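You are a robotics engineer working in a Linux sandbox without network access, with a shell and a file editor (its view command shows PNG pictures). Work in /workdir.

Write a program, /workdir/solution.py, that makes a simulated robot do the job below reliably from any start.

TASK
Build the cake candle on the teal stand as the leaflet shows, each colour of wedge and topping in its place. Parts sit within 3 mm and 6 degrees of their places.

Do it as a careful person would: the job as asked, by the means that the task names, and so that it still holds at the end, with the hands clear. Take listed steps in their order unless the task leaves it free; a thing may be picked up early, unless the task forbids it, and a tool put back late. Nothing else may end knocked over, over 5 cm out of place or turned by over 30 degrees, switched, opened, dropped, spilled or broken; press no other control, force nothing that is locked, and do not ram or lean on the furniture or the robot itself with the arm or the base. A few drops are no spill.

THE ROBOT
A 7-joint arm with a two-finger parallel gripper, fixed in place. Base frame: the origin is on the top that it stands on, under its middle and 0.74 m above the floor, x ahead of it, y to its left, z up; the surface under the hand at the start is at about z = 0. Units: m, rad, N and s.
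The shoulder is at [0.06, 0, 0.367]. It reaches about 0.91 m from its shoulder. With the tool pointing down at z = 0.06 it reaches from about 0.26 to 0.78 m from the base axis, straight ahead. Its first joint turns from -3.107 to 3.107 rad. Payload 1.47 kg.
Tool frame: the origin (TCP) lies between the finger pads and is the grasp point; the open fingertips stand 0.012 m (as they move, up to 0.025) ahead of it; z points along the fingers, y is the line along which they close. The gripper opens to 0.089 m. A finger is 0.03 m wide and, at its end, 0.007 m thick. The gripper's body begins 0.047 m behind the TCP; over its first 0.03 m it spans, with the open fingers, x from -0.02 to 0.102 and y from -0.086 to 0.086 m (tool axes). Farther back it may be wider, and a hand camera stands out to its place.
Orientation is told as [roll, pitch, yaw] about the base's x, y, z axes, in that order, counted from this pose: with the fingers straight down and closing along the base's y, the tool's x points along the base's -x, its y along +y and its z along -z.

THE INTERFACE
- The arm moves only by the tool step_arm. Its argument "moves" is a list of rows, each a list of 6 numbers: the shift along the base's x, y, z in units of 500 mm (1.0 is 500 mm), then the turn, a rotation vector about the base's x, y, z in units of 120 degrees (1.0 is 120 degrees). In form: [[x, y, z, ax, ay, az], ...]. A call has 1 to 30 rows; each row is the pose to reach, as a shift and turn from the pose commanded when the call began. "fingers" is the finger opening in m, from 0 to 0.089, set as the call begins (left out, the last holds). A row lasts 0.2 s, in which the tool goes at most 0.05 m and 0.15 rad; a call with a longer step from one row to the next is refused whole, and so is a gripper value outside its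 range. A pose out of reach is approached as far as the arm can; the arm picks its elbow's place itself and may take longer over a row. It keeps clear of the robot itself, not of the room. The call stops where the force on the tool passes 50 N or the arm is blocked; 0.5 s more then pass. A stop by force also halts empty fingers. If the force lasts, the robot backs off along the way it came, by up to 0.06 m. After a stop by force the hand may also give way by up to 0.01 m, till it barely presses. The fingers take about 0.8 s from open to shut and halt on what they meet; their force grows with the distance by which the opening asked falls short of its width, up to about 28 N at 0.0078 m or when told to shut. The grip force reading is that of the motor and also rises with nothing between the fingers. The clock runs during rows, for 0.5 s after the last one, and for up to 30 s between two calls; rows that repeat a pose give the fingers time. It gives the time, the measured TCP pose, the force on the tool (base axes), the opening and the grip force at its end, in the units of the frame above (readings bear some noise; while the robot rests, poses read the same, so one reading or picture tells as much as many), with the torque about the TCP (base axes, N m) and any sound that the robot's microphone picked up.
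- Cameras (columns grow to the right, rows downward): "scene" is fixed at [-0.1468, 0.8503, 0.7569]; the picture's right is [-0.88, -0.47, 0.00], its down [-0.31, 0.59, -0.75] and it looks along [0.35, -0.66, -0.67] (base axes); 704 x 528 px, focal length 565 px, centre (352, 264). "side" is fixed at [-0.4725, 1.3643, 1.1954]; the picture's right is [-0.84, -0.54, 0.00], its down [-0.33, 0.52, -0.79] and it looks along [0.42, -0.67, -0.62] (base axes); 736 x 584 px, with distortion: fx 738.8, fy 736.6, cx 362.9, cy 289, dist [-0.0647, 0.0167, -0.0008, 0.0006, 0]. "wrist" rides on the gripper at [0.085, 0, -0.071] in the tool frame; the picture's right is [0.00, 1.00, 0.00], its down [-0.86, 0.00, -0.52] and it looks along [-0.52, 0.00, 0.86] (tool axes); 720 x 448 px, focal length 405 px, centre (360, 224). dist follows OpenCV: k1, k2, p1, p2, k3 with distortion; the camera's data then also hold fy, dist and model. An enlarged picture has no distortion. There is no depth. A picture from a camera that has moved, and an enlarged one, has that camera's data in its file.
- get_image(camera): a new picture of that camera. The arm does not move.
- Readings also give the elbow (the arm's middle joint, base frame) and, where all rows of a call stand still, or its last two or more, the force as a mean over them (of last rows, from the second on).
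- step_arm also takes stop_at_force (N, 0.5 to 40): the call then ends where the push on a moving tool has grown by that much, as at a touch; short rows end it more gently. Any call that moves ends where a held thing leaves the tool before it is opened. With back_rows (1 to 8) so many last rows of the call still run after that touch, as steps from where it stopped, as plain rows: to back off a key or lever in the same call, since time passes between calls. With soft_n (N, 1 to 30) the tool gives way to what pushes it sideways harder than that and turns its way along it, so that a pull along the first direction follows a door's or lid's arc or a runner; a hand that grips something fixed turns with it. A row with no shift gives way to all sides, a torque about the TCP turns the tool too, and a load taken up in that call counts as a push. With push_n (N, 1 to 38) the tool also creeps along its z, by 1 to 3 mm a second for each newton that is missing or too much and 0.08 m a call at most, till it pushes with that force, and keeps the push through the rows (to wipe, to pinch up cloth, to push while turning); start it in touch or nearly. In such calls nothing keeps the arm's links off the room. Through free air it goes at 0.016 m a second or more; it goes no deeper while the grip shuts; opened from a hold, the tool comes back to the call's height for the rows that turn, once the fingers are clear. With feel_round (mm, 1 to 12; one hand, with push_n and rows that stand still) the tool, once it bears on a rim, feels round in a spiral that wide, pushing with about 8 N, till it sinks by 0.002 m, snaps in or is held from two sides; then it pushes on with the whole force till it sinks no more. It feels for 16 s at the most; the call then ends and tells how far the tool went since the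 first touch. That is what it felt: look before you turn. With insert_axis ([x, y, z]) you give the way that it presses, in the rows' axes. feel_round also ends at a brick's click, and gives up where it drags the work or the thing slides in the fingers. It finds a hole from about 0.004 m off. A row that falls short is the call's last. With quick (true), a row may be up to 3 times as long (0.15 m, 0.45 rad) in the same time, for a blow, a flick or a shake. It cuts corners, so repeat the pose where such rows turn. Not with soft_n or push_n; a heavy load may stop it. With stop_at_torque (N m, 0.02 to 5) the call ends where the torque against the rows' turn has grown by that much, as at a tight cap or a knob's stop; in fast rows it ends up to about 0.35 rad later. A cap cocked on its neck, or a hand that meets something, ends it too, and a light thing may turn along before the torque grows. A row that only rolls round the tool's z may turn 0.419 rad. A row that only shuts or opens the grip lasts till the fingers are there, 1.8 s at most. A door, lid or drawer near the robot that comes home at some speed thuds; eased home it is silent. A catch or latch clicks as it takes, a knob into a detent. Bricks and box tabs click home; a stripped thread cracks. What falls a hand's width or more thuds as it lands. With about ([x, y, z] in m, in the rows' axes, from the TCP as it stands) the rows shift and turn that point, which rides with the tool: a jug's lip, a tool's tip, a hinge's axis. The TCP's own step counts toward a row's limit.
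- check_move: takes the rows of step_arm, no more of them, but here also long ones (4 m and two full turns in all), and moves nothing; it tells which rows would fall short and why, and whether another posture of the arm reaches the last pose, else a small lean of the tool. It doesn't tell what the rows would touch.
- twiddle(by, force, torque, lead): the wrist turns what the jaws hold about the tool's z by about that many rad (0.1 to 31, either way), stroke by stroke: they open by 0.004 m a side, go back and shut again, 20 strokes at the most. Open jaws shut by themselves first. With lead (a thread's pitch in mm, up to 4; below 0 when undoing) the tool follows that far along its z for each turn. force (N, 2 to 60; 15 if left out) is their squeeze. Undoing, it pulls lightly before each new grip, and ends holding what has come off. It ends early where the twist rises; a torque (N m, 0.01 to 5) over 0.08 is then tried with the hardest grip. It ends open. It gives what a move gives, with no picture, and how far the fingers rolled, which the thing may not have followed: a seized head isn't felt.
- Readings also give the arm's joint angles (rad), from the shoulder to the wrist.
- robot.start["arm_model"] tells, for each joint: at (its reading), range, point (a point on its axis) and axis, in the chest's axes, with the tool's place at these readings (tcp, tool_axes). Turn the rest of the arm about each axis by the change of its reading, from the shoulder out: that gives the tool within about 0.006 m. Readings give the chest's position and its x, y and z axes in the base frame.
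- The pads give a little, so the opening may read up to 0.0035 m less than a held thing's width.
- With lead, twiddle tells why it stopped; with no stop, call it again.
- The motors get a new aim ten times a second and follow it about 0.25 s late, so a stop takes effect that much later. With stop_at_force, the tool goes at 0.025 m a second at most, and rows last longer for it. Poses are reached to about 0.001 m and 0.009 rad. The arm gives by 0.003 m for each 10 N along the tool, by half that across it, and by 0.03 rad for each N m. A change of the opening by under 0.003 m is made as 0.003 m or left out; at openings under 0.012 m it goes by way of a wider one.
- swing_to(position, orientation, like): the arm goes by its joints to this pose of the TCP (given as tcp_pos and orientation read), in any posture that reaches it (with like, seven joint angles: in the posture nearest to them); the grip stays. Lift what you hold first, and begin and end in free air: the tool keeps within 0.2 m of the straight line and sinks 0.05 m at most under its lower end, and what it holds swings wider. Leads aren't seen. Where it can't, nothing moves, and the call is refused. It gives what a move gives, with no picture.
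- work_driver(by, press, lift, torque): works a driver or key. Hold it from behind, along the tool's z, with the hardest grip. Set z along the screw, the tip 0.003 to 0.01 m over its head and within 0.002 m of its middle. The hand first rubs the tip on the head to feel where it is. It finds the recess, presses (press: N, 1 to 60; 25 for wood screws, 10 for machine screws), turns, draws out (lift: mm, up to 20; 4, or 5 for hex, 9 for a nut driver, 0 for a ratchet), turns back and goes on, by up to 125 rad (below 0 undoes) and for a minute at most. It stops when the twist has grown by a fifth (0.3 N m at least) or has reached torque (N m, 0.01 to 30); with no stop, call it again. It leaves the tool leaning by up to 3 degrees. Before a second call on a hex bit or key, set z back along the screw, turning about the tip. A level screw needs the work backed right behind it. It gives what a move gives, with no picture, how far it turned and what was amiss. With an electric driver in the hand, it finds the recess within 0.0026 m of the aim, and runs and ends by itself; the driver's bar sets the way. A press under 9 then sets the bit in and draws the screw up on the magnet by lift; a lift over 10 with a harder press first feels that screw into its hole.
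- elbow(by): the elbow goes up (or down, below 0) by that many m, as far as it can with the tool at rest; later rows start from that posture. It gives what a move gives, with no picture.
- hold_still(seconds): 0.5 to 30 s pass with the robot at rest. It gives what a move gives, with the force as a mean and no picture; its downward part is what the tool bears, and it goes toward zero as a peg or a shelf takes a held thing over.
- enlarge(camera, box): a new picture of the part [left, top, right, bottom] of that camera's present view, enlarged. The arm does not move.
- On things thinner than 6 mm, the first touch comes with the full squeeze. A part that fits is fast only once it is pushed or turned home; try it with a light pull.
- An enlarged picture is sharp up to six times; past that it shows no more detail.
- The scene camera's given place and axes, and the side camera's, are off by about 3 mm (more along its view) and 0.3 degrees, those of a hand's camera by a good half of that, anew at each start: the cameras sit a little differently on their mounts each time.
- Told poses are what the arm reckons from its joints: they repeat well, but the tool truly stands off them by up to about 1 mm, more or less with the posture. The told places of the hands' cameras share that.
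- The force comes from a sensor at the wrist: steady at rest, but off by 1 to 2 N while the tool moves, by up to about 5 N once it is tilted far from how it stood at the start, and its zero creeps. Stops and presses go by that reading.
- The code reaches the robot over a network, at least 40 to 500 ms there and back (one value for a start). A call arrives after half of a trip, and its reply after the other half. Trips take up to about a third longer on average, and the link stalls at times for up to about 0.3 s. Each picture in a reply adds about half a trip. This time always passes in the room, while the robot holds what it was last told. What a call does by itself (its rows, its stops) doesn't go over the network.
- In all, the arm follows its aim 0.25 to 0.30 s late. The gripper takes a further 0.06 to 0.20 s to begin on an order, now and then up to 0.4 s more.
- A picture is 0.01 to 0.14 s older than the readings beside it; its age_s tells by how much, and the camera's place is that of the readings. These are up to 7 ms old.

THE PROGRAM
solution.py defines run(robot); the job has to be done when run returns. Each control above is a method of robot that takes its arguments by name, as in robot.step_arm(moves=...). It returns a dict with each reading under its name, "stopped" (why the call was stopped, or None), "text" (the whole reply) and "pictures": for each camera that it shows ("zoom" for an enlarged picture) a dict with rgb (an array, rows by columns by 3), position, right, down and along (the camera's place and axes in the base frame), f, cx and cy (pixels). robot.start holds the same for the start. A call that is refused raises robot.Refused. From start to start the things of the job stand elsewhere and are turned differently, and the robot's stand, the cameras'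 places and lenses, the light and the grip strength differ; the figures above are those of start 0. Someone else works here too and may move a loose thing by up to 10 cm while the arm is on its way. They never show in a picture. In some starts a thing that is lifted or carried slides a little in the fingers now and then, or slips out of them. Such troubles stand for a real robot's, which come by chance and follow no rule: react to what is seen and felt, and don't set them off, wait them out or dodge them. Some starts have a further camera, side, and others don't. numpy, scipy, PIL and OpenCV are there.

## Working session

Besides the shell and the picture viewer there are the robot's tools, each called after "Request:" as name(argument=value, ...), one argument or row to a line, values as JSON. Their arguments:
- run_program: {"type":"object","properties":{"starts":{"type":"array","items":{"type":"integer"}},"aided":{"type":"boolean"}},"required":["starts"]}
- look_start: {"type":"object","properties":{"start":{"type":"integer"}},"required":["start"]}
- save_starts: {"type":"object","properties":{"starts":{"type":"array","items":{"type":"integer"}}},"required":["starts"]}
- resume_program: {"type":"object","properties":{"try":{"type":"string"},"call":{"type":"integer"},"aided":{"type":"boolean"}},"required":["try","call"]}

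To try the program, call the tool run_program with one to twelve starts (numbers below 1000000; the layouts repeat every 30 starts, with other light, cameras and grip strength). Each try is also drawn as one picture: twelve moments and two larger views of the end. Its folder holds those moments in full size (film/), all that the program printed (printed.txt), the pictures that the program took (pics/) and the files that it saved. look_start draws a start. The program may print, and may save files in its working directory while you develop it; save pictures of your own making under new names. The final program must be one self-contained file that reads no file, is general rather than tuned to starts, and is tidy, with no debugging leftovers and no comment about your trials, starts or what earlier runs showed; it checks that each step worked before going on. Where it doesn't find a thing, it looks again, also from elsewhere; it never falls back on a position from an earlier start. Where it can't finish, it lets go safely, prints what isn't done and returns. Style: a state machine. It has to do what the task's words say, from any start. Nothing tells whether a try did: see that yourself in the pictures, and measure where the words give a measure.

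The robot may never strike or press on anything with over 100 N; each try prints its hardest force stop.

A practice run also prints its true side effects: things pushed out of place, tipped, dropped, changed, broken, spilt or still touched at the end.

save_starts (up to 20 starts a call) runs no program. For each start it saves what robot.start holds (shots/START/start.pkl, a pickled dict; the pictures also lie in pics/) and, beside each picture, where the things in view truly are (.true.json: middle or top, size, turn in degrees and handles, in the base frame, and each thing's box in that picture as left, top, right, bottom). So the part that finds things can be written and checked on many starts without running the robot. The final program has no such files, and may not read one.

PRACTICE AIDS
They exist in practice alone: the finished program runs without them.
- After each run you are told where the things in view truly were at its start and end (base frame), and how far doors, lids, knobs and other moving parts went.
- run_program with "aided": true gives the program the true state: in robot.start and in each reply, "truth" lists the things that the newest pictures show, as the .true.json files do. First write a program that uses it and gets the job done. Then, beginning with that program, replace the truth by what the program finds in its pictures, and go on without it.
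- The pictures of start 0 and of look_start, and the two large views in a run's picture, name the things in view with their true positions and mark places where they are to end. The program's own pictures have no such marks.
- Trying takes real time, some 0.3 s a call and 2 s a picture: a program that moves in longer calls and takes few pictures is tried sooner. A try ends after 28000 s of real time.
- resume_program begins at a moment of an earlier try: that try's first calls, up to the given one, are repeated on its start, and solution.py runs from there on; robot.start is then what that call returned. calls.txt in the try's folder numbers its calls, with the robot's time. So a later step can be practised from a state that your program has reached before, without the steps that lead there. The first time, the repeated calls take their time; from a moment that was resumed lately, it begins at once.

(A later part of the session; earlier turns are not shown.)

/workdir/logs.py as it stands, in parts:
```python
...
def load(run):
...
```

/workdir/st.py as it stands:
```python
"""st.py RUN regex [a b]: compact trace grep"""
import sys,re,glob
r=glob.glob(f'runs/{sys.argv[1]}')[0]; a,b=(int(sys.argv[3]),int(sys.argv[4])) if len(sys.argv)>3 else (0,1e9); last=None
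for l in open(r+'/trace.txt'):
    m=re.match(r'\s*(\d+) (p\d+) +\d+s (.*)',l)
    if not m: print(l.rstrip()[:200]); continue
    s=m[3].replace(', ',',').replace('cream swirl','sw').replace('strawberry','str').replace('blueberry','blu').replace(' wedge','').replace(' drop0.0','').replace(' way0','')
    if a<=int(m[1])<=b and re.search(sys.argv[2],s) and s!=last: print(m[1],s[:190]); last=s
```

Request:
run_program(
  starts=[150,151,152,154,155,156,157,159,160,161,163,166],
  aided=true,
)

```text
start 150: the program ran to its end; ended at 784 s after 363 calls; force stops 0; side effects: none; picture: runs/019_start150/film.png
truly, at the start (base frame, m): pink wax cake wedge middle [0.205, 0.555, 0.024], turned -121.0 degrees; wax strawberry middle [0.353, -0.01, 0.018], turned 162.0 degrees; brown wax cake wedge middle [0.356, 0.331, 0.024], turned -162.0 degrees; wax cream swirl middle [0.327, 0.406, 0.017], turned -137.0 degrees; yellow wax cake wedge middle [0.241, 0.337, 0.024], turned 123.0 degrees; wax blueberry middle [0.401, 0.255, 0.013], turned 154.0 degrees; pink wax cake wedge middle [0.558, -0.169, 0.024], turned -116.0 degrees; wax strawberry middle [0.435, 0.364, 0.018], turned 62.0 degrees; brown wax cake wedge middle [0.118, 0.262, 0.024], turned 116.0 degrees; wax cream swirl middle [0.236, -0.132, 0.017], turned -75.0 degrees; yellow wax cake wedge middle [0.33, -0.187, 0.024], turned -56.0 degrees; wax blueberry middle [0.267, 0.048, 0.013], turned -40.0 degrees; cream centre candle middle [0.34, 0.501, 0.045], turned 116.0 degrees; purple wax flower middle [0.187, -0.038, 0.007], turned -158.0 degrees; leaflet middle [0.574, 0.18, 0.133], turned -90.0 degrees; topping rack middle [0.41, -0.02, 0.009], turned -90.0 degrees
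truly, at the end (base frame, m): pink wax cake wedge middle [0.316, 0.18, 0.054], turned 0.0 degrees; wax strawberry middle [0.218, 0.18, 0.079], turned -152.0 degrees; brown wax cake wedge middle [0.293, 0.22, 0.054], turned 60.0 degrees; wax cream swirl middle [0.244, 0.136, 0.078], turned 77.0 degrees; yellow wax cake wedge middle [0.247, 0.22, 0.054], turned 121.0 degrees; wax blueberry middle [0.295, 0.136, 0.074], turned 155.0 degrees; pink wax cake wedge middle [0.224, 0.181, 0.054], turned -180.0 degrees; wax strawberry middle [0.323, 0.18, 0.079], turned -164.0 degrees; brown wax cake wedge middle [0.247, 0.14, 0.054], turned -120.0 degrees; wax cream swirl middle [0.297, 0.224, 0.078], turned -136.0 degrees; yellow wax cake wedge middle [0.292, 0.141, 0.054], turned -60.0 degrees; wax blueberry middle [0.244, 0.225, 0.074], turned 95.0 degrees; cream centre candle middle [0.271, 0.18, 0.075], turned -48.0 degrees; purple wax flower middle [0.272, 0.179, 0.105], turned -149.0 degrees; teal cake stand middle [0.27, 0.18, 0.018], turned -90.0 degrees; topping rack middle [0.41, -0.02, 0.009], turned -90.0 degrees
The cake is built.

start 151: the program ran to its end; ended at 969 s after 471 calls; force stops 0; side effects: none; picture: runs/019_start151/film.png
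truly, at the start (base frame, m): pink wax cake wedge middle [0.302, 0.598, 0.024], turned -178.0 degrees; wax strawberry middle [0.446, 0.445, 0.018], turned -89.0 degrees; brown wax cake wedge middle [0.336, 0.173, 0.024], turned -170.0 degrees; wax cream swirl middle [0.055, 0.289, 0.017], turned 147.0 degrees; yellow wax cake wedge middle [0.406, 0.569, 0.024], turned -47.0 degrees; wax blueberry middle [0.465, 0.203, 0.013], turned -155.0 degrees; pink wax cake wedge middle [0.191, 0.108, 0.024], turned -172.0 degrees; wax strawberry middle [0.355, 0.271, 0.012], turned -89.0 degrees; brown wax cake wedge middle [0.078, 0.535, 0.024], turned 151.0 degrees; wax cream swirl middle [0.466, 0.153, 0.011], turned -70.0 degrees; yellow wax cake wedge middle [0.104, 0.371, 0.024], turned -51.0 degrees; wax blueberry middle [0.464, 0.071, 0.013], turned 147.0 degrees; cream centre candle middle [0.196, 0.799, 0.045], turned -2.0 degrees; purple wax flower middle [0.242, 0.267, 0.007], turned 20.0 degrees; teal cake stand middle [0.27, 0.43, 0.018], turned -90.0 degrees
truly, at the end (base frame, m): pink wax cake wedge middle [0.317, 0.431, 0.054], turned 0.0 degrees; wax strawberry middle [0.322, 0.431, 0.079], turned 116.0 degrees; brown wax cake wedge middle [0.248, 0.39, 0.054], turned -120.0 degrees; wax cream swirl middle [0.297, 0.477, 0.078], turned 40.0 degrees; yellow wax cake wedge middle [0.295, 0.39, 0.054], turned -60.0 degrees; wax blueberry middle [0.297, 0.385, 0.074], turned -95.0 degrees; pink wax cake wedge middle [0.225, 0.43, 0.054], turned -180.0 degrees; wax strawberry middle [0.219, 0.429, 0.079], turned 75.0 degrees; brown wax cake wedge middle [0.294, 0.471, 0.054], turned 60.0 degrees; wax cream swirl middle [0.245, 0.385, 0.078], turned -23.0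 degrees; yellow wax cake wedge middle [0.247, 0.47, 0.054], turned 119.0 degrees; wax blueberry middle [0.245, 0.475, 0.074], turned 162.0 degrees; cream centre candle middle [0.272, 0.43, 0.075], turned -17.0 degrees; purple wax flower middle [0.272, 0.43, 0.105], turned -29.0 degrees; teal cake stand middle [0.27, 0.43, 0.018], turned -90.0 degrees; topping rack middle [0.411, 0.23, 0.009], turned -90.0 degrees
The cake is built.

start 152: the program ran to its end; ended at 776 s after 359 calls; force stops 0; side effects: none; picture: runs/019_start152/film.png
truly, at the start (base frame, m): pink wax cake wedge middle [0.182, 0.626, 0.024], turned 19.0 degrees; wax strawberry middle [0.509, 0.217, 0.018], turned -3.0 degrees; brown wax cake wedge middle [0.133, 0.282, 0.024], turned -17.0 degrees; wax cream swirl middle [0.433, 0.626, 0.017], turned -73.0 degrees; yellow wax cake wedge middle [0.207, 0.762, 0.024], turned 54.0 degrees; wax blueberry middle [0.412, 0.476, 0.013], turned -140.0 degrees; pink wax cake wedge middle [0.33, 0.264, 0.024], turned 161.0 degrees; wax strawberry middle [0.372, 0.045, 0.018], turned 159.0 degrees; brown wax cake wedge middle [0.281, 0.66, 0.024], turned -11.0 degrees; wax cream swirl middle [0.215, 0.156, 0.017], turned 58.0 degrees; yellow wax cake wedge middle [0.139, 0.454, 0.024], turned 176.0 degrees; wax blueberry middle [0.235, 0.353, 0.013], turned 140.0 degrees; cream centre candle middle [0.353, 0.627, 0.045], turned 8.0 degrees; purple wax flower middle [0.539, 0.161, 0.007], turned -64.0 degrees; topping rack middle [0.41, 0.28, 0.009], turned -90.0 degrees; leaflet middle [0.579, 0.505, 0.133], turned -90.0 degrees
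truly, at the end (base frame, m): pink wax cake wedge middle [0.224, 0.481, 0.054], turned -180.0 degrees; wax strawberry middle [0.219, 0.481, 0.079], turned 161.0 degrees; brown wax cake wedge middle [0.293, 0.522, 0.054], turned 60.0 degrees; wax cream swirl middle [0.296, 0.527, 0.078], turned 62.0 degrees; yellow wax cake wedge middle [0.248, 0.52, 0.054], turned 120.0 degrees; wax blueberry middle [0.245, 0.525, 0.074], turned -81.0 degrees; pink wax cake wedge middle [0.317, 0.481, 0.054], turned 0.0 degrees; wax strawberry middle [0.323, 0.481, 0.079], turned -126.0 degrees; brown wax cake wedge middle [0.247, 0.44, 0.054], turned -120.0 degrees; wax cream swirl middle [0.244, 0.436, 0.078], turned 45.0 degrees; yellow wax cake wedge middle [0.293, 0.441, 0.054], turned -60.0 degrees; wax blueberry middle [0.296, 0.436, 0.074], turned 139.0 degrees; cream centre candle middle [0.271, 0.48, 0.075], turned 24.0 degrees; purple wax flower middle [0.271, 0.48, 0.105], turned -31.0 degrees; teal cake stand middle [0.27, 0.48, 0.018], turned -90.0 degrees; topping rack middle [0.41, 0.28, 0.009], turned -90.0 degrees
The cake is built.

start 154: the program ran to its end; ended at 795 s after 419 calls; force stops 0; side effects: none; picture: runs/019_start154/film.png
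truly, at the start (base frame, m): pink wax cake wedge middle [0.586, 0.004, 0.024], turned 151.0 degrees; wax strawberry middle [0.313, -0.298, 0.018], turned 28.0 degrees; brown wax cake wedge middle [0.404, 0.268, 0.024], turned 34.0 degrees; wax cream swirl middle [0.28, -0.026, 0.017], turned -96.0 degrees; yellow wax cake wedge middle [0.747, 0.146, 0.024], turned 10.0 degrees; wax blueberry middle [0.3, 0.082, 0.013], turned 147.0 degrees; pink wax cake wedge middle [0.227, 0.106, 0.024], turned -144.0 degrees; wax strawberry middle [0.67, 0.118, 0.018], turned -115.0 degrees; brown wax cake wedge middle [0.663, 0.236, 0.024], turned 123.0 degrees; wax cream swirl middle [0.28, -0.109, 0.017], turned -139.0 degrees; yellow wax cake wedge middle [0.393, -0.063, 0.024], turned -14.0 degrees; wax blueberry middle [0.341, 0.012, 0.013], turned 85.0 degrees; cream centre candle middle [0.343, 0.165, 0.045], turned 110.0 degrees; purple wax flower middle [0.355, -0.371, 0.007], turned -131.0 degrees; teal cake stand middle [0.46, 0.078, 0.018], turned -135.0 degrees
truly, at the end (base frame, m): pink wax cake wedge middle [0.427, 0.11, 0.054], turned 136.0 degrees; wax strawberry middle [0.497, 0.041, 0.079], turned -77.0 degrees; brown wax cake wedge middle [0.504, 0.09, 0.054], turned 15.0 degrees; wax cream swirl middle [0.51, 0.092, 0.078], turned -82.0 degrees; yellow wax cake wedge middle [0.471, 0.123, 0.054], turned 75.0 degrees; wax blueberry middle [0.446, 0.028, 0.074], turned -93.0 degrees; pink wax cake wedge middle [0.493, 0.045, 0.054], turned -45.0 degrees; wax strawberry middle [0.422, 0.114, 0.079], turned -115.0 degrees; brown wax cake wedge middle [0.415, 0.065, 0.054], turned -165.0 degrees; wax cream swirl middle [0.409, 0.063, 0.078], turned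 144.0 degrees; yellow wax cake wedge middle [0.448, 0.033, 0.054], turned -105.0 degrees; wax blueberry middle [0.473, 0.128, 0.074], turned 160.0 degrees; cream centre candle middle [0.46, 0.078, 0.075], turned -70.0 degrees; purple wax flower middle [0.46, 0.078, 0.105], turned 166.0 degrees; teal cake stand middle [0.46, 0.078, 0.018], turned -135.0 degrees; leaflet middle [0.66, -0.152, 0.133], turned -138.0 degrees
The cake is built.

start 155: the program ran to its end; ended at 992 s after 462 calls; force stops 0; side effects: none; picture: runs/019_start155/film.png
truly, at the start (base frame, m): pink wax cake wedge middle [0.454, 0.355, 0.024], turned 50.0 degrees; wax strawberry middle [0.322, -0.267, 0.012], turned 59.0 degrees; brown wax cake wedge middle [0.186, 0.072, 0.024], turned -63.0 degrees; wax cream swirl middle [0.48, -0.107, 0.011], turned -72.0 degrees; yellow wax cake wedge middle [0.745, 0.17, 0.024], turned 43.0 degrees; wax blueberry middle [0.218, -0.209, 0.013], turned 124.0 degrees; pink wax cake wedge middle [0.192, -0.143, 0.024], turned 58.0 degrees; wax strawberry middle [0.393, -0.267, 0.018], turned 114.0 degrees; brown wax cake wedge middle [0.574, 0.188, 0.024], turned -121.0 degrees; wax cream swirl middle [0.299, -0.119, 0.017], turned 131.0 degrees; yellow wax cake wedge middle [0.34, -0.064, 0.024], turned -128.0 degrees; wax blueberry middle [0.521, 0.01, 0.013], turned -99.0 degrees; cream centre candle middle [0.594, 0.32, 0.045], turned -173.0 degrees; purple wax flower middle [0.606, 0.073, 0.007], turned 33.0 degrees; leaflet middle [0.639, -0.101, 0.133], turned -135.0 degrees; topping rack middle [0.382, -0.127, 0.009], turned -135.0 degrees
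truly, at the end (base frame, m): pink wax cake wedge middle [0.392, 0.146, 0.054], turned 135.0 degrees; wax strawberry middle [0.388, 0.15, 0.079], turned 63.0 degrees; brown wax cake wedge middle [0.38, 0.101, 0.054], turned -165.0 degrees; wax cream swirl middle [0.374, 0.099, 0.078], turned 148.0 degrees; yellow wax cake wedge middle [0.436, 0.158, 0.054], turned 75.0 degrees; wax blueberry middle [0.411, 0.063, 0.074], turned -42.0 degrees; pink wax cake wedge middle [0.458, 0.081, 0.054], turned -45.0 degrees; wax strawberry middle [0.461, 0.077, 0.079], turned -96.0 degrees; brown wax cake wedge middle [0.469, 0.126, 0.054], turned 15.0 degrees; wax cream swirl middle [0.475, 0.127, 0.078], turned -29.0 degrees; yellow wax cake wedge middle [0.412, 0.069, 0.054], turned -105.0 degrees; wax blueberry middle [0.438, 0.163, 0.074], turned -69.0 degrees; cream centre candle middle [0.424, 0.112, 0.075], turned -172.0 degrees; purple wax flower middle [0.423, 0.113, 0.105], turned 105.0 degrees; teal cake stand middle [0.424, 0.113, 0.018], turned -135.0 degrees; leaflet middle [0.639, -0.102, 0.133], turned -135.0 degrees
The cake is built.

start 156: the program ran to its end; ended at 803 s after 388 calls; force stops 0; side effects: none; picture: runs/019_start156/film.png
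truly, at the start (base frame, m): pink wax cake wedge middle [0.102, 0.776, 0.024], turned -30.0 degrees; wax strawberry middle [0.428, 0.192, 0.018], turned 166.0 degrees; brown wax cake wedge middle [0.152, 0.273, 0.024], turned 58.0 degrees; wax cream swirl middle [0.475, 0.178, 0.017], turned -111.0 degrees; yellow wax cake wedge middle [0.274, 0.592, 0.024], turned -86.0 degrees; wax blueberry middle [0.367, 0.051, 0.013], turned -148.0 degrees; pink wax cake wedge middle [0.084, 0.401, 0.024], turned 121.0 degrees; wax strawberry middle [0.235, 0.256, 0.018], turned -18.0 degrees; brown wax cake wedge middle [0.25, 0.689, 0.024], turned -34.0 degrees; wax cream swirl middle [0.405, 0.095, 0.017], turned 71.0 degrees; yellow wax cake wedge middle [0.342, 0.492, 0.024], turned 1.0 degrees; wax blueberry middle [0.271, 0.267, 0.009], turned -93.0 degrees; cream centre candle middle [0.154, 0.592, 0.045], turned -143.0 degrees; purple wax flower middle [0.296, 0.156, 0.007], turned 87.0 degrees; teal cake stand middle [0.22, 0.43, 0.018], turned -90.0 degrees; topping rack middle [0.353, 0.265, 0.009], turned -90.0 degrees
truly, at the end (base frame, m): pink wax cake wedge middle [0.267, 0.431, 0.054], turned 0.0 degrees; wax strawberry middle [0.166, 0.431, 0.079], turned 47.0 degrees; brown wax cake wedge middle [0.243, 0.471, 0.054], turned 60.0 degrees; wax cream swirl middle [0.246, 0.476, 0.078], turned 41.0 degrees; yellow wax cake wedge middle [0.243, 0.39, 0.054], turned -60.0 degrees; wax blueberry middle [0.194, 0.475, 0.074], turned 167.0 degrees; pink wax cake wedge middle [0.173, 0.43, 0.054], turned 180.0 degrees; wax strawberry middle [0.273, 0.43, 0.079], turned 12.0 degrees; brown wax cake wedge middle [0.198, 0.39, 0.054], turned -120.0 degrees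; wax cream swirl middle [0.195, 0.385, 0.078], turned 114.0 degrees; yellow wax cake wedge middle [0.197, 0.47, 0.054], turned 120.0 degrees; wax blueberry middle [0.245, 0.385, 0.074], turned 32.0 degrees; cream centre candle middle [0.22, 0.43, 0.075], turned -113.0 degrees; purple wax flower middle [0.22, 0.43, 0.105], turned 149.0 degrees; teal cake stand middle [0.22, 0.43, 0.018], turned -90.0 degrees; topping rack middle [0.352, 0.264, 0.009], turned -90.0 degrees
The cake is built.

start 157: the program ran to its end; ended at 992 s after 474 calls; force stops 0; side effects: none; picture: runs/019_start157/film.png
truly, at the start (base frame, m): pink wax cake wedge middle [0.688, 0.416, 0.024], turned -145.0 degrees; wax strawberry middle [0.221, -0.176, 0.018], turned 85.0 degrees; brown wax cake wedge middle [0.366, -0.017, 0.024], turned -62.0 degrees; wax cream swirl middle [0.62, 0.073, 0.017], turned 180.0 degrees; yellow wax cake wedge middle [0.311, 0.199, 0.024], turned -157.0 degrees; wax blueberry middle [0.246, -0.267, 0.013], turned 17.0 degrees; pink wax cake wedge middle [0.223, -0.032, 0.024], turned 65.0 degrees; wax strawberry middle [0.465, -0.098, 0.018], turned 48.0 degrees; brown wax cake wedge middle [0.331, 0.381, 0.024], turned 152.0 degrees; wax cream swirl middle [0.39, -0.203, 0.011], turned -122.0 degrees; yellow wax cake wedge middle [0.265, 0.057, 0.024], turned -117.0 degrees; wax blueberry middle [0.532, 0.246, 0.013], turned 98.0 degrees; cream centre candle middle [0.598, 0.234, 0.045], turned -58.0 degrees; purple wax flower middle [0.565, 0.019, 0.007], turned 44.0 degrees; teal cake stand middle [0.424, 0.113, 0.018], turned -135.0 degrees; leaflet middle [0.639, -0.101, 0.133], turned -135.0 degrees
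truly, at the end (base frame, m): pink wax cake wedge middle [0.457, 0.08, 0.054], turned -45.0 degrees; wax strawberry middle [0.388, 0.149, 0.079], turned 145.0 degrees; brown wax cake wedge middle [0.379, 0.102, 0.054], turned -164.0 degrees; wax cream swirl middle [0.475, 0.127, 0.078], turned -46.0 degrees; yellow wax cake wedge middle [0.437, 0.158, 0.054], turned 75.0 degrees; wax blueberry middle [0.41, 0.062, 0.074], turned -74.0 degrees; pink wax cake wedge middle [0.392, 0.145, 0.054], turned 135.0 degrees; wax strawberry middle [0.461, 0.076, 0.079], turned -146.0 degrees; brown wax cake wedge middle [0.47, 0.126, 0.054], turned 15.0 degrees; wax cream swirl middle [0.374, 0.1, 0.078], turned 154.0 degrees; yellow wax cake wedge middle [0.412, 0.068, 0.054], turned -105.0 degrees; wax blueberry middle [0.439, 0.164, 0.074], turned 69.0 degrees; cream centre candle middle [0.425, 0.111, 0.075], turned -73.0 degrees; purple wax flower middle [0.426, 0.112, 0.105], turned -134.0 degrees; teal cake stand middle [0.424, 0.113, 0.018], turned -135.0 degrees; topping rack middle [0.382, -0.127, 0.009], turned -135.0 degrees
The cake is built.

start 159: the program ran to its end; ended at 752 s after 368 calls; force stops 0; side effects: none; picture: runs/019_start159/film.png
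truly, at the start (base frame, m): pink wax cake wedge middle [0.635, 0.083, 0.024], turned 46.0 degrees; wax strawberry middle [0.192, 0.008, 0.018], turned -35.0 degrees; brown wax cake wedge middle [0.308, 0.016, 0.024], turned 93.0 degrees; wax cream swirl middle [0.381, -0.11, 0.017], turned 120.0 degrees; yellow wax cake wedge middle [0.502, 0.269, 0.024], turned 158.0 degrees; wax blueberry middle [0.216, -0.217, 0.013], turned -156.0 degrees; pink wax cake wedge middle [0.449, -0.33, 0.024], turned 53.0 degrees; wax strawberry middle [0.263, -0.339, 0.018], turned -12.0 degrees; brown wax cake wedge middle [0.683, 0.188, 0.024], turned -101.0 degrees; wax cream swirl middle [0.405, -0.04, 0.017], turned 148.0 degrees; yellow wax cake wedge middle [0.381, 0.208, 0.024], turned -21.0 degrees; wax blueberry middle [0.338, -0.125, 0.013], turned -141.0 degrees; cream centre candle middle [0.609, 0.345, 0.045], turned 78.0 degrees; purple wax flower middle [0.276, 0.13, 0.007], turned 105.0 degrees; teal cake stand middle [0.46, 0.078, 0.018], turned -135.0 degrees; green dinner candle middle [0.796, 0.33, 0.067], turned -135.0 degrees
truly, at the end (base frame, m): pink wax cake wedge middle [0.427, 0.11, 0.054], turned 135.0 degrees; wax strawberry middle [0.423, 0.113, 0.079], turned 104.0 degrees; brown wax cake wedge middle [0.415, 0.066, 0.054], turned -165.0 degrees; wax cream swirl middle [0.41, 0.064, 0.078], turned 90.0 degrees; yellow wax cake wedge middle [0.471, 0.124, 0.054], turned 75.0 degrees; wax blueberry middle [0.446, 0.029, 0.074], turned -165.0 degrees; pink wax cake wedge middle [0.491, 0.046, 0.054], turned -45.0 degrees; wax strawberry middle [0.496, 0.042, 0.079], turned -36.0 degrees; brown wax cake wedge middle [0.504, 0.09, 0.054],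 turned 15.0 degrees; wax cream swirl middle [0.509, 0.092, 0.078], turned -139.0 degrees; yellow wax cake wedge middle [0.448, 0.034, 0.054], turned -105.0 degrees; wax blueberry middle [0.472, 0.129, 0.074], turned -175.0 degrees; cream centre candle middle [0.459, 0.078, 0.075], turned -71.0 degrees; purple wax flower middle [0.46, 0.079, 0.105], turned 168.0 degrees; teal cake stand middle [0.46, 0.078, 0.018], turned -135.0 degrees; topping rack middle [0.417, -0.163, 0.009], turned -135.0 degrees
The blueberry slipped out of the fingers.
The cake is built.

start 160: the program ran to its end; ended at 923 s after 454 calls; force stops 0; side effects: none; picture: runs/019_start160/film.png
truly, at the start (base frame, m): pink wax cake wedge middle [0.688, 0.369, 0.024], turned 35.0 degrees; wax strawberry middle [0.58, -0.002, 0.018], turned 87.0 degrees; brown wax cake wedge middle [0.347, -0.033, 0.024], turned -137.0 degrees; wax cream swirl middle [0.504, 0.23, 0.017], turned 132.0 degrees; yellow wax cake wedge middle [0.771, 0.093, 0.024], turned 144.0 degrees; wax blueberry middle [0.348, -0.119, 0.013], turned 170.0 degrees; pink wax cake wedge middle [0.327, 0.205, 0.024], turned -56.0 degrees; wax strawberry middle [0.4, -0.343, 0.018], turned 94.0 degrees; brown wax cake wedge middle [0.438, 0.292, 0.024], turned -28.0 degrees; wax cream swirl middle [0.281, -0.212, 0.017], turned 51.0 degrees; yellow wax cake wedge middle [0.243, -0.093, 0.024], turned 24.0 degrees; wax blueberry middle [0.363, -0.103, 0.009], turned 12.0 degrees; cream centre candle middle [0.569, 0.235, 0.045], turned 49.0 degrees; purple wax flower middle [0.234, -0.253, 0.007], turned 76.0 degrees; teal cake stand middle [0.46, 0.078, 0.018], turned -135.0 degrees
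truly, at the end (base frame, m): pink wax cake wedge middle [0.494, 0.046, 0.054], turned -45.0 degrees; wax strawberry middle [0.498, 0.041, 0.079], turned -150.0 degrees; brown wax cake wedge middle [0.414, 0.067, 0.054], turned -166.0 degrees; wax cream swirl middle [0.409, 0.065, 0.078], turned -138.0 degrees; yellow wax cake wedge middle [0.473, 0.123, 0.054], turned 75.0 degrees; wax blueberry middle [0.474, 0.128, 0.074], turned -56.0 degrees; pink wax cake wedge middle [0.428, 0.111, 0.054], turned 135.0 degrees; wax strawberry middle [0.424, 0.116, 0.079], turned -41.0 degrees; brown wax cake wedge middle [0.504, 0.09, 0.054], turned 15.0 degrees; wax cream swirl middle [0.509, 0.092, 0.078], turned -22.0 degrees; yellow wax cake wedge middle [0.448, 0.033, 0.054], turned -105.0 degrees; wax blueberry middle [0.447, 0.029, 0.074], turned 55.0 degrees; cream centre candle middle [0.46, 0.078, 0.075], turned 93.0 degrees; purple wax flower middle [0.46, 0.078, 0.105], turned 105.0 degrees; teal cake stand middle [0.46, 0.078, 0.018], turned -135.0 degrees; topping rack middle [0.417, -0.163, 0.009], turned -135.0 degrees
The brown wedge slipped out of the fingers.
The cake is built.

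start 161: the program ran to its end; ended at 742 s after 359 calls; force stops 0; side effects: none; picture: runs/019_start161/film.png
truly, at the start (base frame, m): pink wax cake wedge middle [0.585, 0.311, 0.024], turned -83.0 degrees; wax strawberry middle [0.305, 0.118, 0.018], turned 177.0 degrees; brown wax cake wedge middle [0.2, 0.093, 0.024], turned 90.0 degrees; wax cream swirl middle [0.355, -0.161, 0.017], turned -24.0 degrees; yellow wax cake wedge middle [0.427, 0.45, 0.024], turned 153.0 degrees; wax blueberry middle [0.186, -0.035, 0.013], turned 108.0 degrees; pink wax cake wedge middle [0.194, -0.134, 0.024], turned 156.0 degrees; wax strawberry middle [0.324, 0.192, 0.018], turned -9.0 degrees; brown wax cake wedge middle [0.774, 0.339, 0.024], turned -91.0 degrees; wax cream swirl middle [0.4, -0.127, 0.017], turned 45.0 degrees; yellow wax cake wedge middle [0.391, 0.107, 0.024], turned -144.0 degrees; wax blueberry middle [0.338, 0.314, 0.013], turned -40.0 degrees; cream centre candle middle [0.561, 0.523, 0.045], turned 119.0 degrees; purple wax flower middle [0.285, 0.039, 0.007], turned 99.0 degrees; teal cake stand middle [0.46, 0.219, 0.018], turned -135.0 degrees; leaflet middle [0.671, 0.005, 0.133], turned -136.0 degrees
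truly, at the end (base frame, m): pink wax cake wedge middle [0.427, 0.252, 0.054], turned 135.0 degrees; wax strawberry middle [0.497, 0.182, 0.079], turned 19.0 degrees; brown wax cake wedge middle [0.505, 0.23, 0.054], turned 15.0 degrees; wax cream swirl middle [0.41, 0.206, 0.078], turned -27.0 degrees; yellow wax cake wedge middle [0.472, 0.263, 0.054], turned 75.0 degrees; wax blueberry middle [0.446, 0.169, 0.074], turned 48.0 degrees; pink wax cake wedge middle [0.493, 0.186, 0.054], turned -46.0 degrees; wax strawberry middle [0.423, 0.256, 0.079], turned 157.0 degrees; brown wax cake wedge middle [0.416, 0.207, 0.054], turned -165.0 degrees; wax cream swirl middle [0.51, 0.232, 0.078], turned 148.0 degrees; yellow wax cake wedge middle [0.447, 0.174, 0.054], turned -105.0 degrees; wax blueberry middle [0.474, 0.269, 0.074], turned -41.0 degrees; cream centre candle middle [0.459, 0.219, 0.075], turned -136.0 degrees; purple wax flower middle [0.46, 0.218, 0.105], turned 47.0 degrees; teal cake stand middle [0.46, 0.219, 0.018], turned -135.0 degrees; topping rack middle [0.417, -0.021, 0.009], turned -135.0 degrees
The cake is built.

start 163: the program ran to its end; ended at 733 s after 323 calls; force stops 0; side effects: none; picture: runs/019_start163/film.png
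truly, at the start (base frame, m): pink wax cake wedge middle [-0.001, 0.579, 0.024], turned 6.0 degrees; wax strawberry middle [0.335, 0.009, 0.018], turned 137.0 degrees; brown wax cake wedge middle [0.166, 0.333, 0.024], turned 142.0 degrees; wax cream swirl middle [0.06, 0.515, 0.017], turned -106.0 degrees; yellow wax cake wedge middle [0.364, 0.528, 0.024], turned 66.0 degrees; wax blueberry middle [0.499, 0.162, 0.013], turned 24.0 degrees; pink wax cake wedge middle [0.041, 0.433, 0.024], turned -172.0 degrees; wax strawberry middle [0.186, 0.207, 0.018], turned 44.0 degrees; brown wax cake wedge middle [0.281, 0.73, 0.024], turned -174.0 degrees; wax cream swirl middle [0.241, 0.24, 0.017], turned 91.0 degrees; yellow wax cake wedge middle [0.269, 0.348, 0.024], turned 5.0 degrees; wax blueberry middle [0.1, 0.449, 0.013], turned 16.0 degrees; cream centre candle middle [0.232, 0.649, 0.045], turned -159.0 degrees; purple wax flower middle [0.285, 0.12, 0.007], turned -148.0 degrees; teal cake stand middle [0.22, 0.48, 0.018], turned -90.0 degrees
truly, at the end (base frame, m): pink wax cake wedge middle [0.174, 0.48, 0.054], turned 179.0 degrees; wax strawberry middle [0.273, 0.48, 0.079], turned 63.0 degrees; brown wax cake wedge middle [0.242, 0.52, 0.054], turned 60.0 degrees; wax cream swirl middle [0.245, 0.525, 0.078], turned -135.0 degrees; yellow wax cake wedge middle [0.243, 0.441, 0.054], turned -60.0 degrees; wax blueberry middle [0.246, 0.435, 0.074], turned -171.0 degrees; pink wax cake wedge middle [0.267, 0.48, 0.054], turned -1.0 degrees; wax strawberry middle [0.169, 0.481, 0.079], turned 0.0 degrees; brown wax cake wedge middle [0.197, 0.44, 0.054], turned -121.0 degrees; wax cream swirl middle [0.194, 0.436, 0.078], turned 32.0 degrees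; yellow wax cake wedge middle [0.197, 0.521, 0.054], turned 120.0 degrees; wax blueberry middle [0.194, 0.526, 0.074], turned 76.0 degrees; cream centre candle middle [0.221, 0.481, 0.075], turned 170.0 degrees; purple wax flower middle [0.221, 0.481, 0.105], turned 149.0 degrees; teal cake stand middle [0.22, 0.48, 0.018], turned -90.0 degrees; topping rack middle [0.36, 0.28, 0.009], turned -90.0 degrees
The cake is built.

start 166: the program ran to its end; ended at 902 s after 431 calls; force stops 0; side effects: none; picture: runs/019_start166/film.png
truly, at the start (base frame, m): pink wax cake wedge middle [0.136, 0.548, 0.024], turned 21.0 degrees; wax strawberry middle [0.386, 0.439, 0.018], turned -128.0 degrees; brown wax cake wedge middle [0.317, 0.123, 0.024], turned -15.0 degrees; wax cream swirl middle [0.252, 0.078, 0.017], turned 75.0 degrees; yellow wax cake wedge middle [0.308, 0.548, 0.024], turned 79.0 degrees; wax blueberry middle [0.342, 0.091, 0.012], turned -103.0 degrees; pink wax cake wedge middle [0.104, 0.293, 0.024], turned -166.0 degrees; wax strawberry middle [0.465, 0.155, 0.012], turned 85.0 degrees; brown wax cake wedge middle [0.117, 0.424, 0.024], turned -27.0 degrees; wax cream swirl middle [0.501, 0.071, 0.017], turned 47.0 degrees; yellow wax cake wedge middle [0.309, 0.24, 0.024], turned -166.0 degrees; wax blueberry middle [0.366, -0.061, 0.013], turned 81.0 degrees; cream centre candle middle [0.24, 0.692, 0.045], turned -168.0 degrees; purple wax flower middle [0.224, -0.027, 0.007], turned 167.0 degrees; teal cake stand middle [0.27, 0.38, 0.018], turned -90.0 degrees; topping rack middle [0.41, 0.18, 0.009], turned -90.0 degrees
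truly, at the end (base frame, m): pink wax cake wedge middle [0.224, 0.38, 0.054], turned 180.0 degrees; wax strawberry middle [0.323, 0.38, 0.079], turned 171.0 degrees; brown wax cake wedge middle [0.293, 0.42, 0.054], turned 60.0 degrees; wax cream swirl middle [0.297, 0.426, 0.078], turned 45.0 degrees; yellow wax cake wedge middle [0.247, 0.42, 0.054], turned 120.0 degrees; wax blueberry middle [0.296, 0.336, 0.074], turned 14.0 degrees; pink wax cake wedge middle [0.317, 0.38, 0.054], turned 0.0 degrees; wax strawberry middle [0.218, 0.38, 0.079], turned 31.0 degrees; brown wax cake wedge middle [0.247, 0.34, 0.054], turned -120.0 degrees; wax cream swirl middle [0.244, 0.336, 0.078], turned -44.0 degrees; yellow wax cake wedge middle [0.293, 0.34, 0.054], turned -60.0 degrees; wax blueberry middle [0.245, 0.424, 0.074], turned 111.0 degrees; cream centre candle middle [0.271, 0.38, 0.075], turned -92.0 degrees; purple wax flower middle [0.271, 0.378, 0.105], turned 91.0 degrees; teal cake stand middle [0.27, 0.38, 0.018], turned -90.0 degrees; topping rack middle [0.41, 0.18, 0.009], turned -90.0 degrees
The cake is built.
```

```bash
cd /workdir; python3 score.py 019; grep -E 'split|replan|STOPPED|no route|TOUCHED|divert |SLIP|stirred|gone|moved' runs/019_*/trace.txt | sed 's/, /,/g; s/runs.019_start//; s/.trace.txt//; s/ERR //g' | cut -c1-150 | head -50
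```

```text
019_start150 L0 OK (worst 2.2mm 1deg) | align1 inspe9 searc0 appro17 grip16 carry16 relea16 stop0 ref0  782s 165s
019_start151 L1 OK (worst 2.2mm 1deg) | align1 inspe21 searc1 appro20 grip20 carry20 relea19 stop0 ref2  968s 190s
019_start152 L2 OK (worst 2.0mm 1deg) | align1 inspe10 searc0 appro16 grip16 carry16 relea16 stop0 ref0  774s 145s
019_start154 L4 OK (worst 1.7mm 1deg) | align1 inspe8 searc0 appro17 grip17 carry24 relea17 stop0 ref12  794s 162s
019_start155 L5 OK (worst 1.5mm 0deg) | align1 inspe18 searc0 appro20 grip19 carry20 relea19 stop0 ref1  991s 181s
019_start156 L6 OK (worst 2.2mm 1deg) | align1 inspe17 searc0 appro18 grip16 carry15 relea15 stop0 ref1  802s 179s
019_start157 L7 OK (worst 2.2mm 1deg) | align1 inspe14 searc0 appro18 grip18 carry30 relea18 stop0 ref2  990s 177s
019_start159 L9 OK (worst 1.8mm 3deg) | align1 inspe10 searc1 appro17 grip17 carry18 relea16 stop0 ref0  751s 167s
019_start160 L10 OK (worst 1.7mm 1deg) | align1 inspe11 searc1 appro21 grip21 carry21 relea20 stop1 ref4  921s 181s
019_start161 L11 OK (worst 1.1mm 2deg) | align1 inspe7 searc0 appro16 grip15 carry20 relea14 stop0 ref0  741s 151s
019_start163 L13 OK (worst 1.4mm 1deg) | align1 inspe8 searc0 appro16 grip15 carry14 relea14 stop0 ref0  731s 135s
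019_start166 L16 OK (worst 2.2mm 1deg) | align1 inspe13 searc0 appro19 grip19 carry19 relea19 stop0 ref0  901s 166s
150: 312 p61    139s replan [0.62,0.03,-0.31,2.5,0.15,1.0,1.3] [0.29,0.03,0.03,2.51,0.14,1.0,1.31]
151: 261 p52    105s REFUSED swing_to it found no way there; nothing moved
151: 261 p52    105s split 4 [1.55,0.54,-0.0,2.07,-0.36,0.49,-1.62] [1.43,0.08,-0.01,2.48,-1.14,0.82,2.32]
151: 340 p67    132s REFUSED swing_to it found no way there; nothing moved
151: 340 p67    132s split 4 [0.8,0.43,-0.02,2.16,0.01,0.56,2.33] [0.51,0.58,0.06,1.98,1.15,1.34,-2.54]
154:  16 p6      13s REFUSED swing_to it found no way there; nothing moved
154:  16 p6      13s split 4 [-0.67,-0.41,-0.05,2.01,0.48,1.65,-1.44] [-1.57,-0.81,-0.04,2.4,0.58,1.83,-1.44]
154:  18 p6      13s REFUSED swing_to it found no way there; nothing moved
154:  18 p6      13s split 3 [-1.06,-0.62,-0.09,2.21,0.51,1.72,-1.41] [-1.57,-0.81,-0.04,2.4,0.58,1.83,-1.44]
154:  19 p6      13s REFUSED swing_to it found no way there; nothing moved
154:  19 p6      13s split 2 [-1.06,-0.62,-0.09,2.21,0.51,1.72,-1.41] [-1.31,-0.71,-0.07,2.3,0.54,1.78,-1.42]
154:  20 p6      13s REFUSED swing_to it found no way there; nothing moved
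154:  20 p6      13s split 1 [-1.06,-0.62,-0.09,2.21,0.51,1.72,-1.41] [-1.18,-0.67,-0.08,2.26,0.53,1.75,-1.42]
154:  22 p6      13s REFUSED swing_to it found no way there; nothing moved
154:  22 p6      13s split 1 [-1.09,-0.67,-0.14,2.26,0.5,1.72,-1.38] [-1.31,-0.71,-0.07,2.3,0.54,1.78,-1.42]
154:  24 p6      13s REFUSED swing_to it found no way there; nothing moved
154:  24 p6      13s split 2 [-0.39,-0.97,-0.58,2.35,0.14,1.54,-0.89] [-1.57,-0.81,-0.04,2.4,0.58,1.83,-1.44]
154:  25 p6      13s REFUSED swing_to it found no way there; nothing moved
154:  25 p6      13s split 1 [-0.39,-0.97,-0.58,2.35,0.14,1.54,-0.89] [-0.98,-0.89,-0.31,2.37,0.36,1.69,-1.16]
154:  26 p6      13s REFUSED swing_to it found no way there; nothing moved
154:  26 p6      13s split 0 [-0.39,-0.97,-0.58,2.35,0.14,1.54,-0.89] [-0.68,-0.93,-0.45,2.36,0.25,1.61,-1.02]
154:  28 p6      13s REFUSED swing_to it found no way there; nothing moved
154:  28 p6      13s split 0 [-0.39,-1.08,-0.57,2.37,0.08,1.57,-0.8] [-0.98,-0.89,-0.31,2.37,0.36,1.69,-1.16]
154:  30 p6      13s REFUSED swing_to it found no way there; nothing moved
154:  30 p6      13s split 1 [-0.32,-1.18,-0.59,2.4,0.0,1.58,-0.67] [-1.57,-0.81,-0.04,2.4,0.58,1.83,-1.44]
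154:  31 p6      13s REFUSED swing_to it found no way there; nothing moved
154:  31 p6      13s split 0 [-0.32,-1.18,-0.59,2.4,0.0,1.58,-0.67] [-0.95,-1.0,-0.32,2.4,0.29,1.7,-1.05]
154:  33 p6      13s REFUSED swing_to it found no way there; nothing moved
154:  33 p6      13s split 0 [-0.39,-1.23,-0.52,2.42,-0.01,1.62,-0.62] [-1.57,-0.81,-0.04,2.4,0.58,1.83,-1.44]
154:  34 p6      13s replan [-0.38,-1.22,-0.64,2.46,0.0,1.52,-0.64] [-1.57,-0.81,-0.04,2.4,0.58,1.83,-1.44]
154: 144 p28     62s divert [0.58,0.24,0.0]
155:  96 p23     60s divert [0.4,0.31,0.0]
155: 255 p50    104s REFUSED swing_to it found no way there; nothing moved
155: 255 p50    104s split 4 [0.06,0.17,0.1,2.35,2.06,-0.53,-1.3] [0.04,0.58,0.1,1.99,1.59,0.37,-1.95]
156: 175 p36     83s REFUSED swing_to it found no way there; nothing moved
156: 175 p36     83s split 4 [0.77,0.22,0.05,2.57,0.27,0.48,-2.52] [0.51,0.48,0.05,2.43,1.51,1.24,0.24]
156: 267 p55    120s replan [0.69,0.02,0.42,2.78,-1.21,0.88,-1.86] [1.1,0.01,-0.0,2.78,-1.2,0.87,-1.87]
157:  23 p8      20s replan [0.21,0.02,0.4,1.79,-0.06,1.23,-0.21] [0.61,0.02,-0.01,1.79,-0.05,1.22,-0.22]
157: 238 p47     94s REFUSED swing_to it found no way there; nothing moved
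157: 238 p47     94s split 4 [-0.73,-0.08,-0.01,2.61,0.36,0.87,0.64] [0.29,0.8,0.1,1.86,1.13,1.02,-2.55]
157: 262 p51     98s REFUSED swing_to it found no way there; nothing moved
157: 262 p51     98s split 4 [0.82,0.61,-0.02,1.9,-0.24,0.7,-1.05] [0.7,0.01,-0.0,2.76,-1.3,0.78,2.6]
159: 211 p44     98s SLIP <blueberry [216,-217,14] t0 y-0 [0.4,0.2,0.7] t0>
160:  24 p8      22s REFUSED swing_to it found no way there; nothing moved
160:  24 p8      22s split 4 [-1.34,-0.65,0.01,2.18,-0.05,1.33,0.24] [-1.34,-0.82,0.02,2.23,-0.09,1.32,0.24]
160:  26 p8      22s REFUSED swing_to it found no way there; nothing moved
160:  26 p8      22s split 4 [-1.54,-0.83,0.12,2.23,0.04,1.32,0.12] [-1.34,-0.92,0.02,2.63,-0.09,1.02,0.26]
160:  27 p8      22s REFUSED swing_to it found no way there; nothing moved
160:  27 p8      22s split 3 [-1.54,-0.83,0.12,2.23,0.04,1.32,0.12] [-1.44,-0.87,0.07,2.43,-0.02,1.17,0.19]
160:  29 p8      22s REFUSED swing_to it found no way there; nothing moved
```

```bash
cd /workdir; grep -E 'STOPPED|no route|TOUCHED|divert |SLIP|stirred|gone|moved <' runs/019_*/trace.txt | sed 's/, /,/g; s/runs.019_start//; s/.trace.txt//; s/ERR //g' | cut -c1-150 | head -30; cat > tmp/r2.py <<'E'
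import sys; sys.path.insert(0,'/workdir')
from logs import *
import glob
A=[]
for r in sorted(glob.glob('runs/01[689]_*')):
    log=pickle.load(open(r+'/log.pkl','rb'))
    for n,(name,kw,rep) in enumerate(log[1:],1):
        if name=='swing_to' and kw['like'][1]<-.45: A.append((r[5:],n,np.round(kw['like'],2).tolist(),round(kw['position'][2],2),isinstance(rep,str)))
print(len(A)); 
for a in A:
    if not a[-1] and a[2][1]<-.55: print(a)
E
python3 tmp/r2.py | head -30; for s in 154 157 161; do echo == $s; python3 st.py 019_start$s '^(plan|short|misfit F|divert)' | sed 's/ERR //' | awk '/short/{printf " %s",$3; next} {printf "\n%s", substr($0,1,110)}' | awk '{n=split($0,a," "); if ($0 ~ /misfit|divert/ || (a[n]+0==a[n] && a[n-1]+0==a[n-1])) print}'; done
```

```text
154: 144 p28     62s divert [0.58,0.24,0.0]
155:  96 p23     60s divert [0.4,0.31,0.0]
159: 211 p44     98s SLIP <blueberry [216,-217,14] t0 y-0 [0.4,0.2,0.7] t0>
160:  62 p15     46s STOPPED step_arm stopped in row 4: the held thing left the tool; the commanded pose is now the measured one
160:  62 p15     46s SLIP <brown wedge [438,293,24] t0 y-28 [-0.1,0.9,-0.5] t0 dy0.0>
111
('016_start168', 15, [0.91, -0.68, 0.04, 2.47, -0.34, 1.12, 1.05], 0.42, False)
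('016_start45', 17, [-0.2, -0.71, -0.04, 2.51, 0.35, 1.18, -0.32], 0.4, False)
('016_start45', 313, [1.19, -0.58, -0.0, 2.75, 0.0, 0.97, 0.76], 0.27, False)
('016_start45', 319, [1.19, -0.57, -0.0, 2.74, 0.0, 0.97, 0.77], 0.27, False)
('016_start47', 11, [-0.2, -0.71, -0.04, 2.51, 0.35, 1.18, -0.32], 0.4, False)
('016_start51', 13, [1.23, -0.98, 0.08, 2.4, -0.6, 1.77, 1.05], 0.51, False)
('016_start51', 14, [1.23, -1.1, 0.07, 2.77, -0.59, 1.56, 1.19], 0.39, False)
('016_start52', 13, [-0.2, -0.71, -0.04, 2.51, 0.35, 1.18, -0.32], 0.4, False)
('016_start53', 13, [-1.37, -0.57, -0.04, 2.48, 0.62, 1.45, -1.46], 0.39, False)
('016_start53', 18, [1.02, -0.65, 0.0, 2.62, 0.24, 0.7, -0.46], 0.39, False)
('016_start53', 19, [1.59, -0.95, 0.06, 2.74, -0.35, 0.97, 0.13], 0.4, False)
('016_start53', 21, [1.6, -0.88, 0.06, 2.37, -0.32, 1.25, 0.04], 0.52, False)
('016_start53', 22, [1.6, -0.69, 0.04, 2.27, -0.22, 1.28, 0.04], 0.49, False)
('016_start53', 23, [0.63, -0.62, 0.02, 2.19, -0.12, 1.34, 0.12], 0.49, False)
('016_start53', 26, [-1.32, -0.56, -0.01, 2.01, 0.12, 1.53, 0.3], 0.53, False)
('016_start53', 27, [-1.31, -0.63, -0.01, 2.41, 0.13, 1.21, 0.27], 0.41, False)
('016_start53', 29, [-1.31, -0.61, -0.01, 2.25, 0.12, 1.35, 0.28], 0.46, False)
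('016_start55', 48, [0.93, -0.6, 0.03, 2.89, -0.32, 1.06, -0.84], 0.22, False)
('016_start55', 162, [1.5, -0.57, 0.04, 2.73, -0.52, 1.0, 0.93], 0.29, False)
('016_start56', 13, [0.23, -0.73, -0.03, 2.41, 0.24, 1.16, 0.16], 0.45, False)
('016_start56', 14, [0.24, -0.74, -0.04, 2.56, 0.26, 1.02, 0.14], 0.4, False)
('016_start56', 208, [1.21, -0.58, 0.0, 2.75, -0.0, 0.97, -0.41], 0.27, False)
('016_start56', 214, [1.21, -0.58, 0.0, 2.75, -0.0, 0.97, -0.4], 0.27, False)
('018_start42', 350, [0.16, -0.56, -0.01, 2.85, 0.12, 0.99, 0.59], 0.22, False)
('018_start63', 25, [-0.08, -0.58, 0.05, 2.87, -0.34, 0.49, 0.76], 0.27, False)
('018_start85', 19, [-0.2, -0.71, -0.04, 2.51, 0.35, 1.18, -0.32], 0.4, False)
('019_start150', 13, [0.3, -0.58, 0.03, 2.38, -0.61, 1.75, 1.89], 0.43, False)
('019_start150', 14, [0.29, -0.57, 0.03, 2.5, -0.61, 1.63, 1.96], 0.38, False)
('019_start150', 20, [1.24, -1.1, 0.07, 2.77, -0.59, 1.56, 1.2], 0.39, False)
== 154

99 plan <pink [226,107,24] t0 y-144 [-1.3,0.7,-0.5] t0 dy-0.4> 6 <cost4.2 w48 op64 place32 goal [493,47,30] t0 14.70 14.01 14.33 14.65 13.78 16.41 14.09
144 divert [0.58,0.24,0.0] 1.41
390 misfit False [3.36,0.01] <flower [461,79,105] t0 y-135 [-0.4,0.3,0.5] t0 dy0.3>
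393 misfit False [2.23,0.08] <flower [461,80,106] t0 y-135 [-0.2,0.6,0.8] t0 dy0.4>
== 157

48 plan <brown [366,-16,24] t0 y-62 [-0.3,0.5,-0.5] t0 dy-0.5> 2 <cost0.8 w48 op64 place0 goal [381,100,31] t0 5.21 6.89 5.60 1.96
83 plan <yellow [266,58,23] t0 y-117 [1.1,1.5,-0.5] t0 dy-0.1> 4 <cost3.1 w48 op64 place20 goal [414,69,30] t0 16.83 18.25 18.77 18.42 5.30 18.90 2.09
354 plan <sw [620,74,16] t0 y0 [-0.4,1.4,-0.5] t0> 9 <cost2.2 w23 op39 place0 goal [475,127,61] t0> None 6.43 7.57 7.74 4.86
426 misfit False [3.58,0.42] <flower [427,110,107] t0 y-134 [0.3,-0.8,1.6] t0 dy-0.4>
429 misfit False [2.74,0.15] <flower [427,112,107] t0 y-135 [-0.0,1.2,1.9] t0 dy-1.0>
446 misfit False [2.99,0.48] <flower [427,111,107] t0 y-135 [0.5,-0.5,1.6] t0 dy-0.3>
449 misfit False [2.09,0.85] <flower [427,113,107] t0 y-134 [0.2,0.9,1.5] t0 dy1.0>
== 161

74 plan <yellow [390,107,24] t0 y-144 [-0.8,0.4,-0.5] t0 dy-0.2> 4 <cost1.2 w48 op64 place0 goal [448,175,30]  1.92 4.99 5.25 1.41
148 plan <yellow [428,543,24] t0 y149 [1.9,-1.3,-0.5] t0 dy0.0> 10 <cost7.8 w48 op64 place32 goal [471,264,30] 2.36 2.17 1.85 1.77
```

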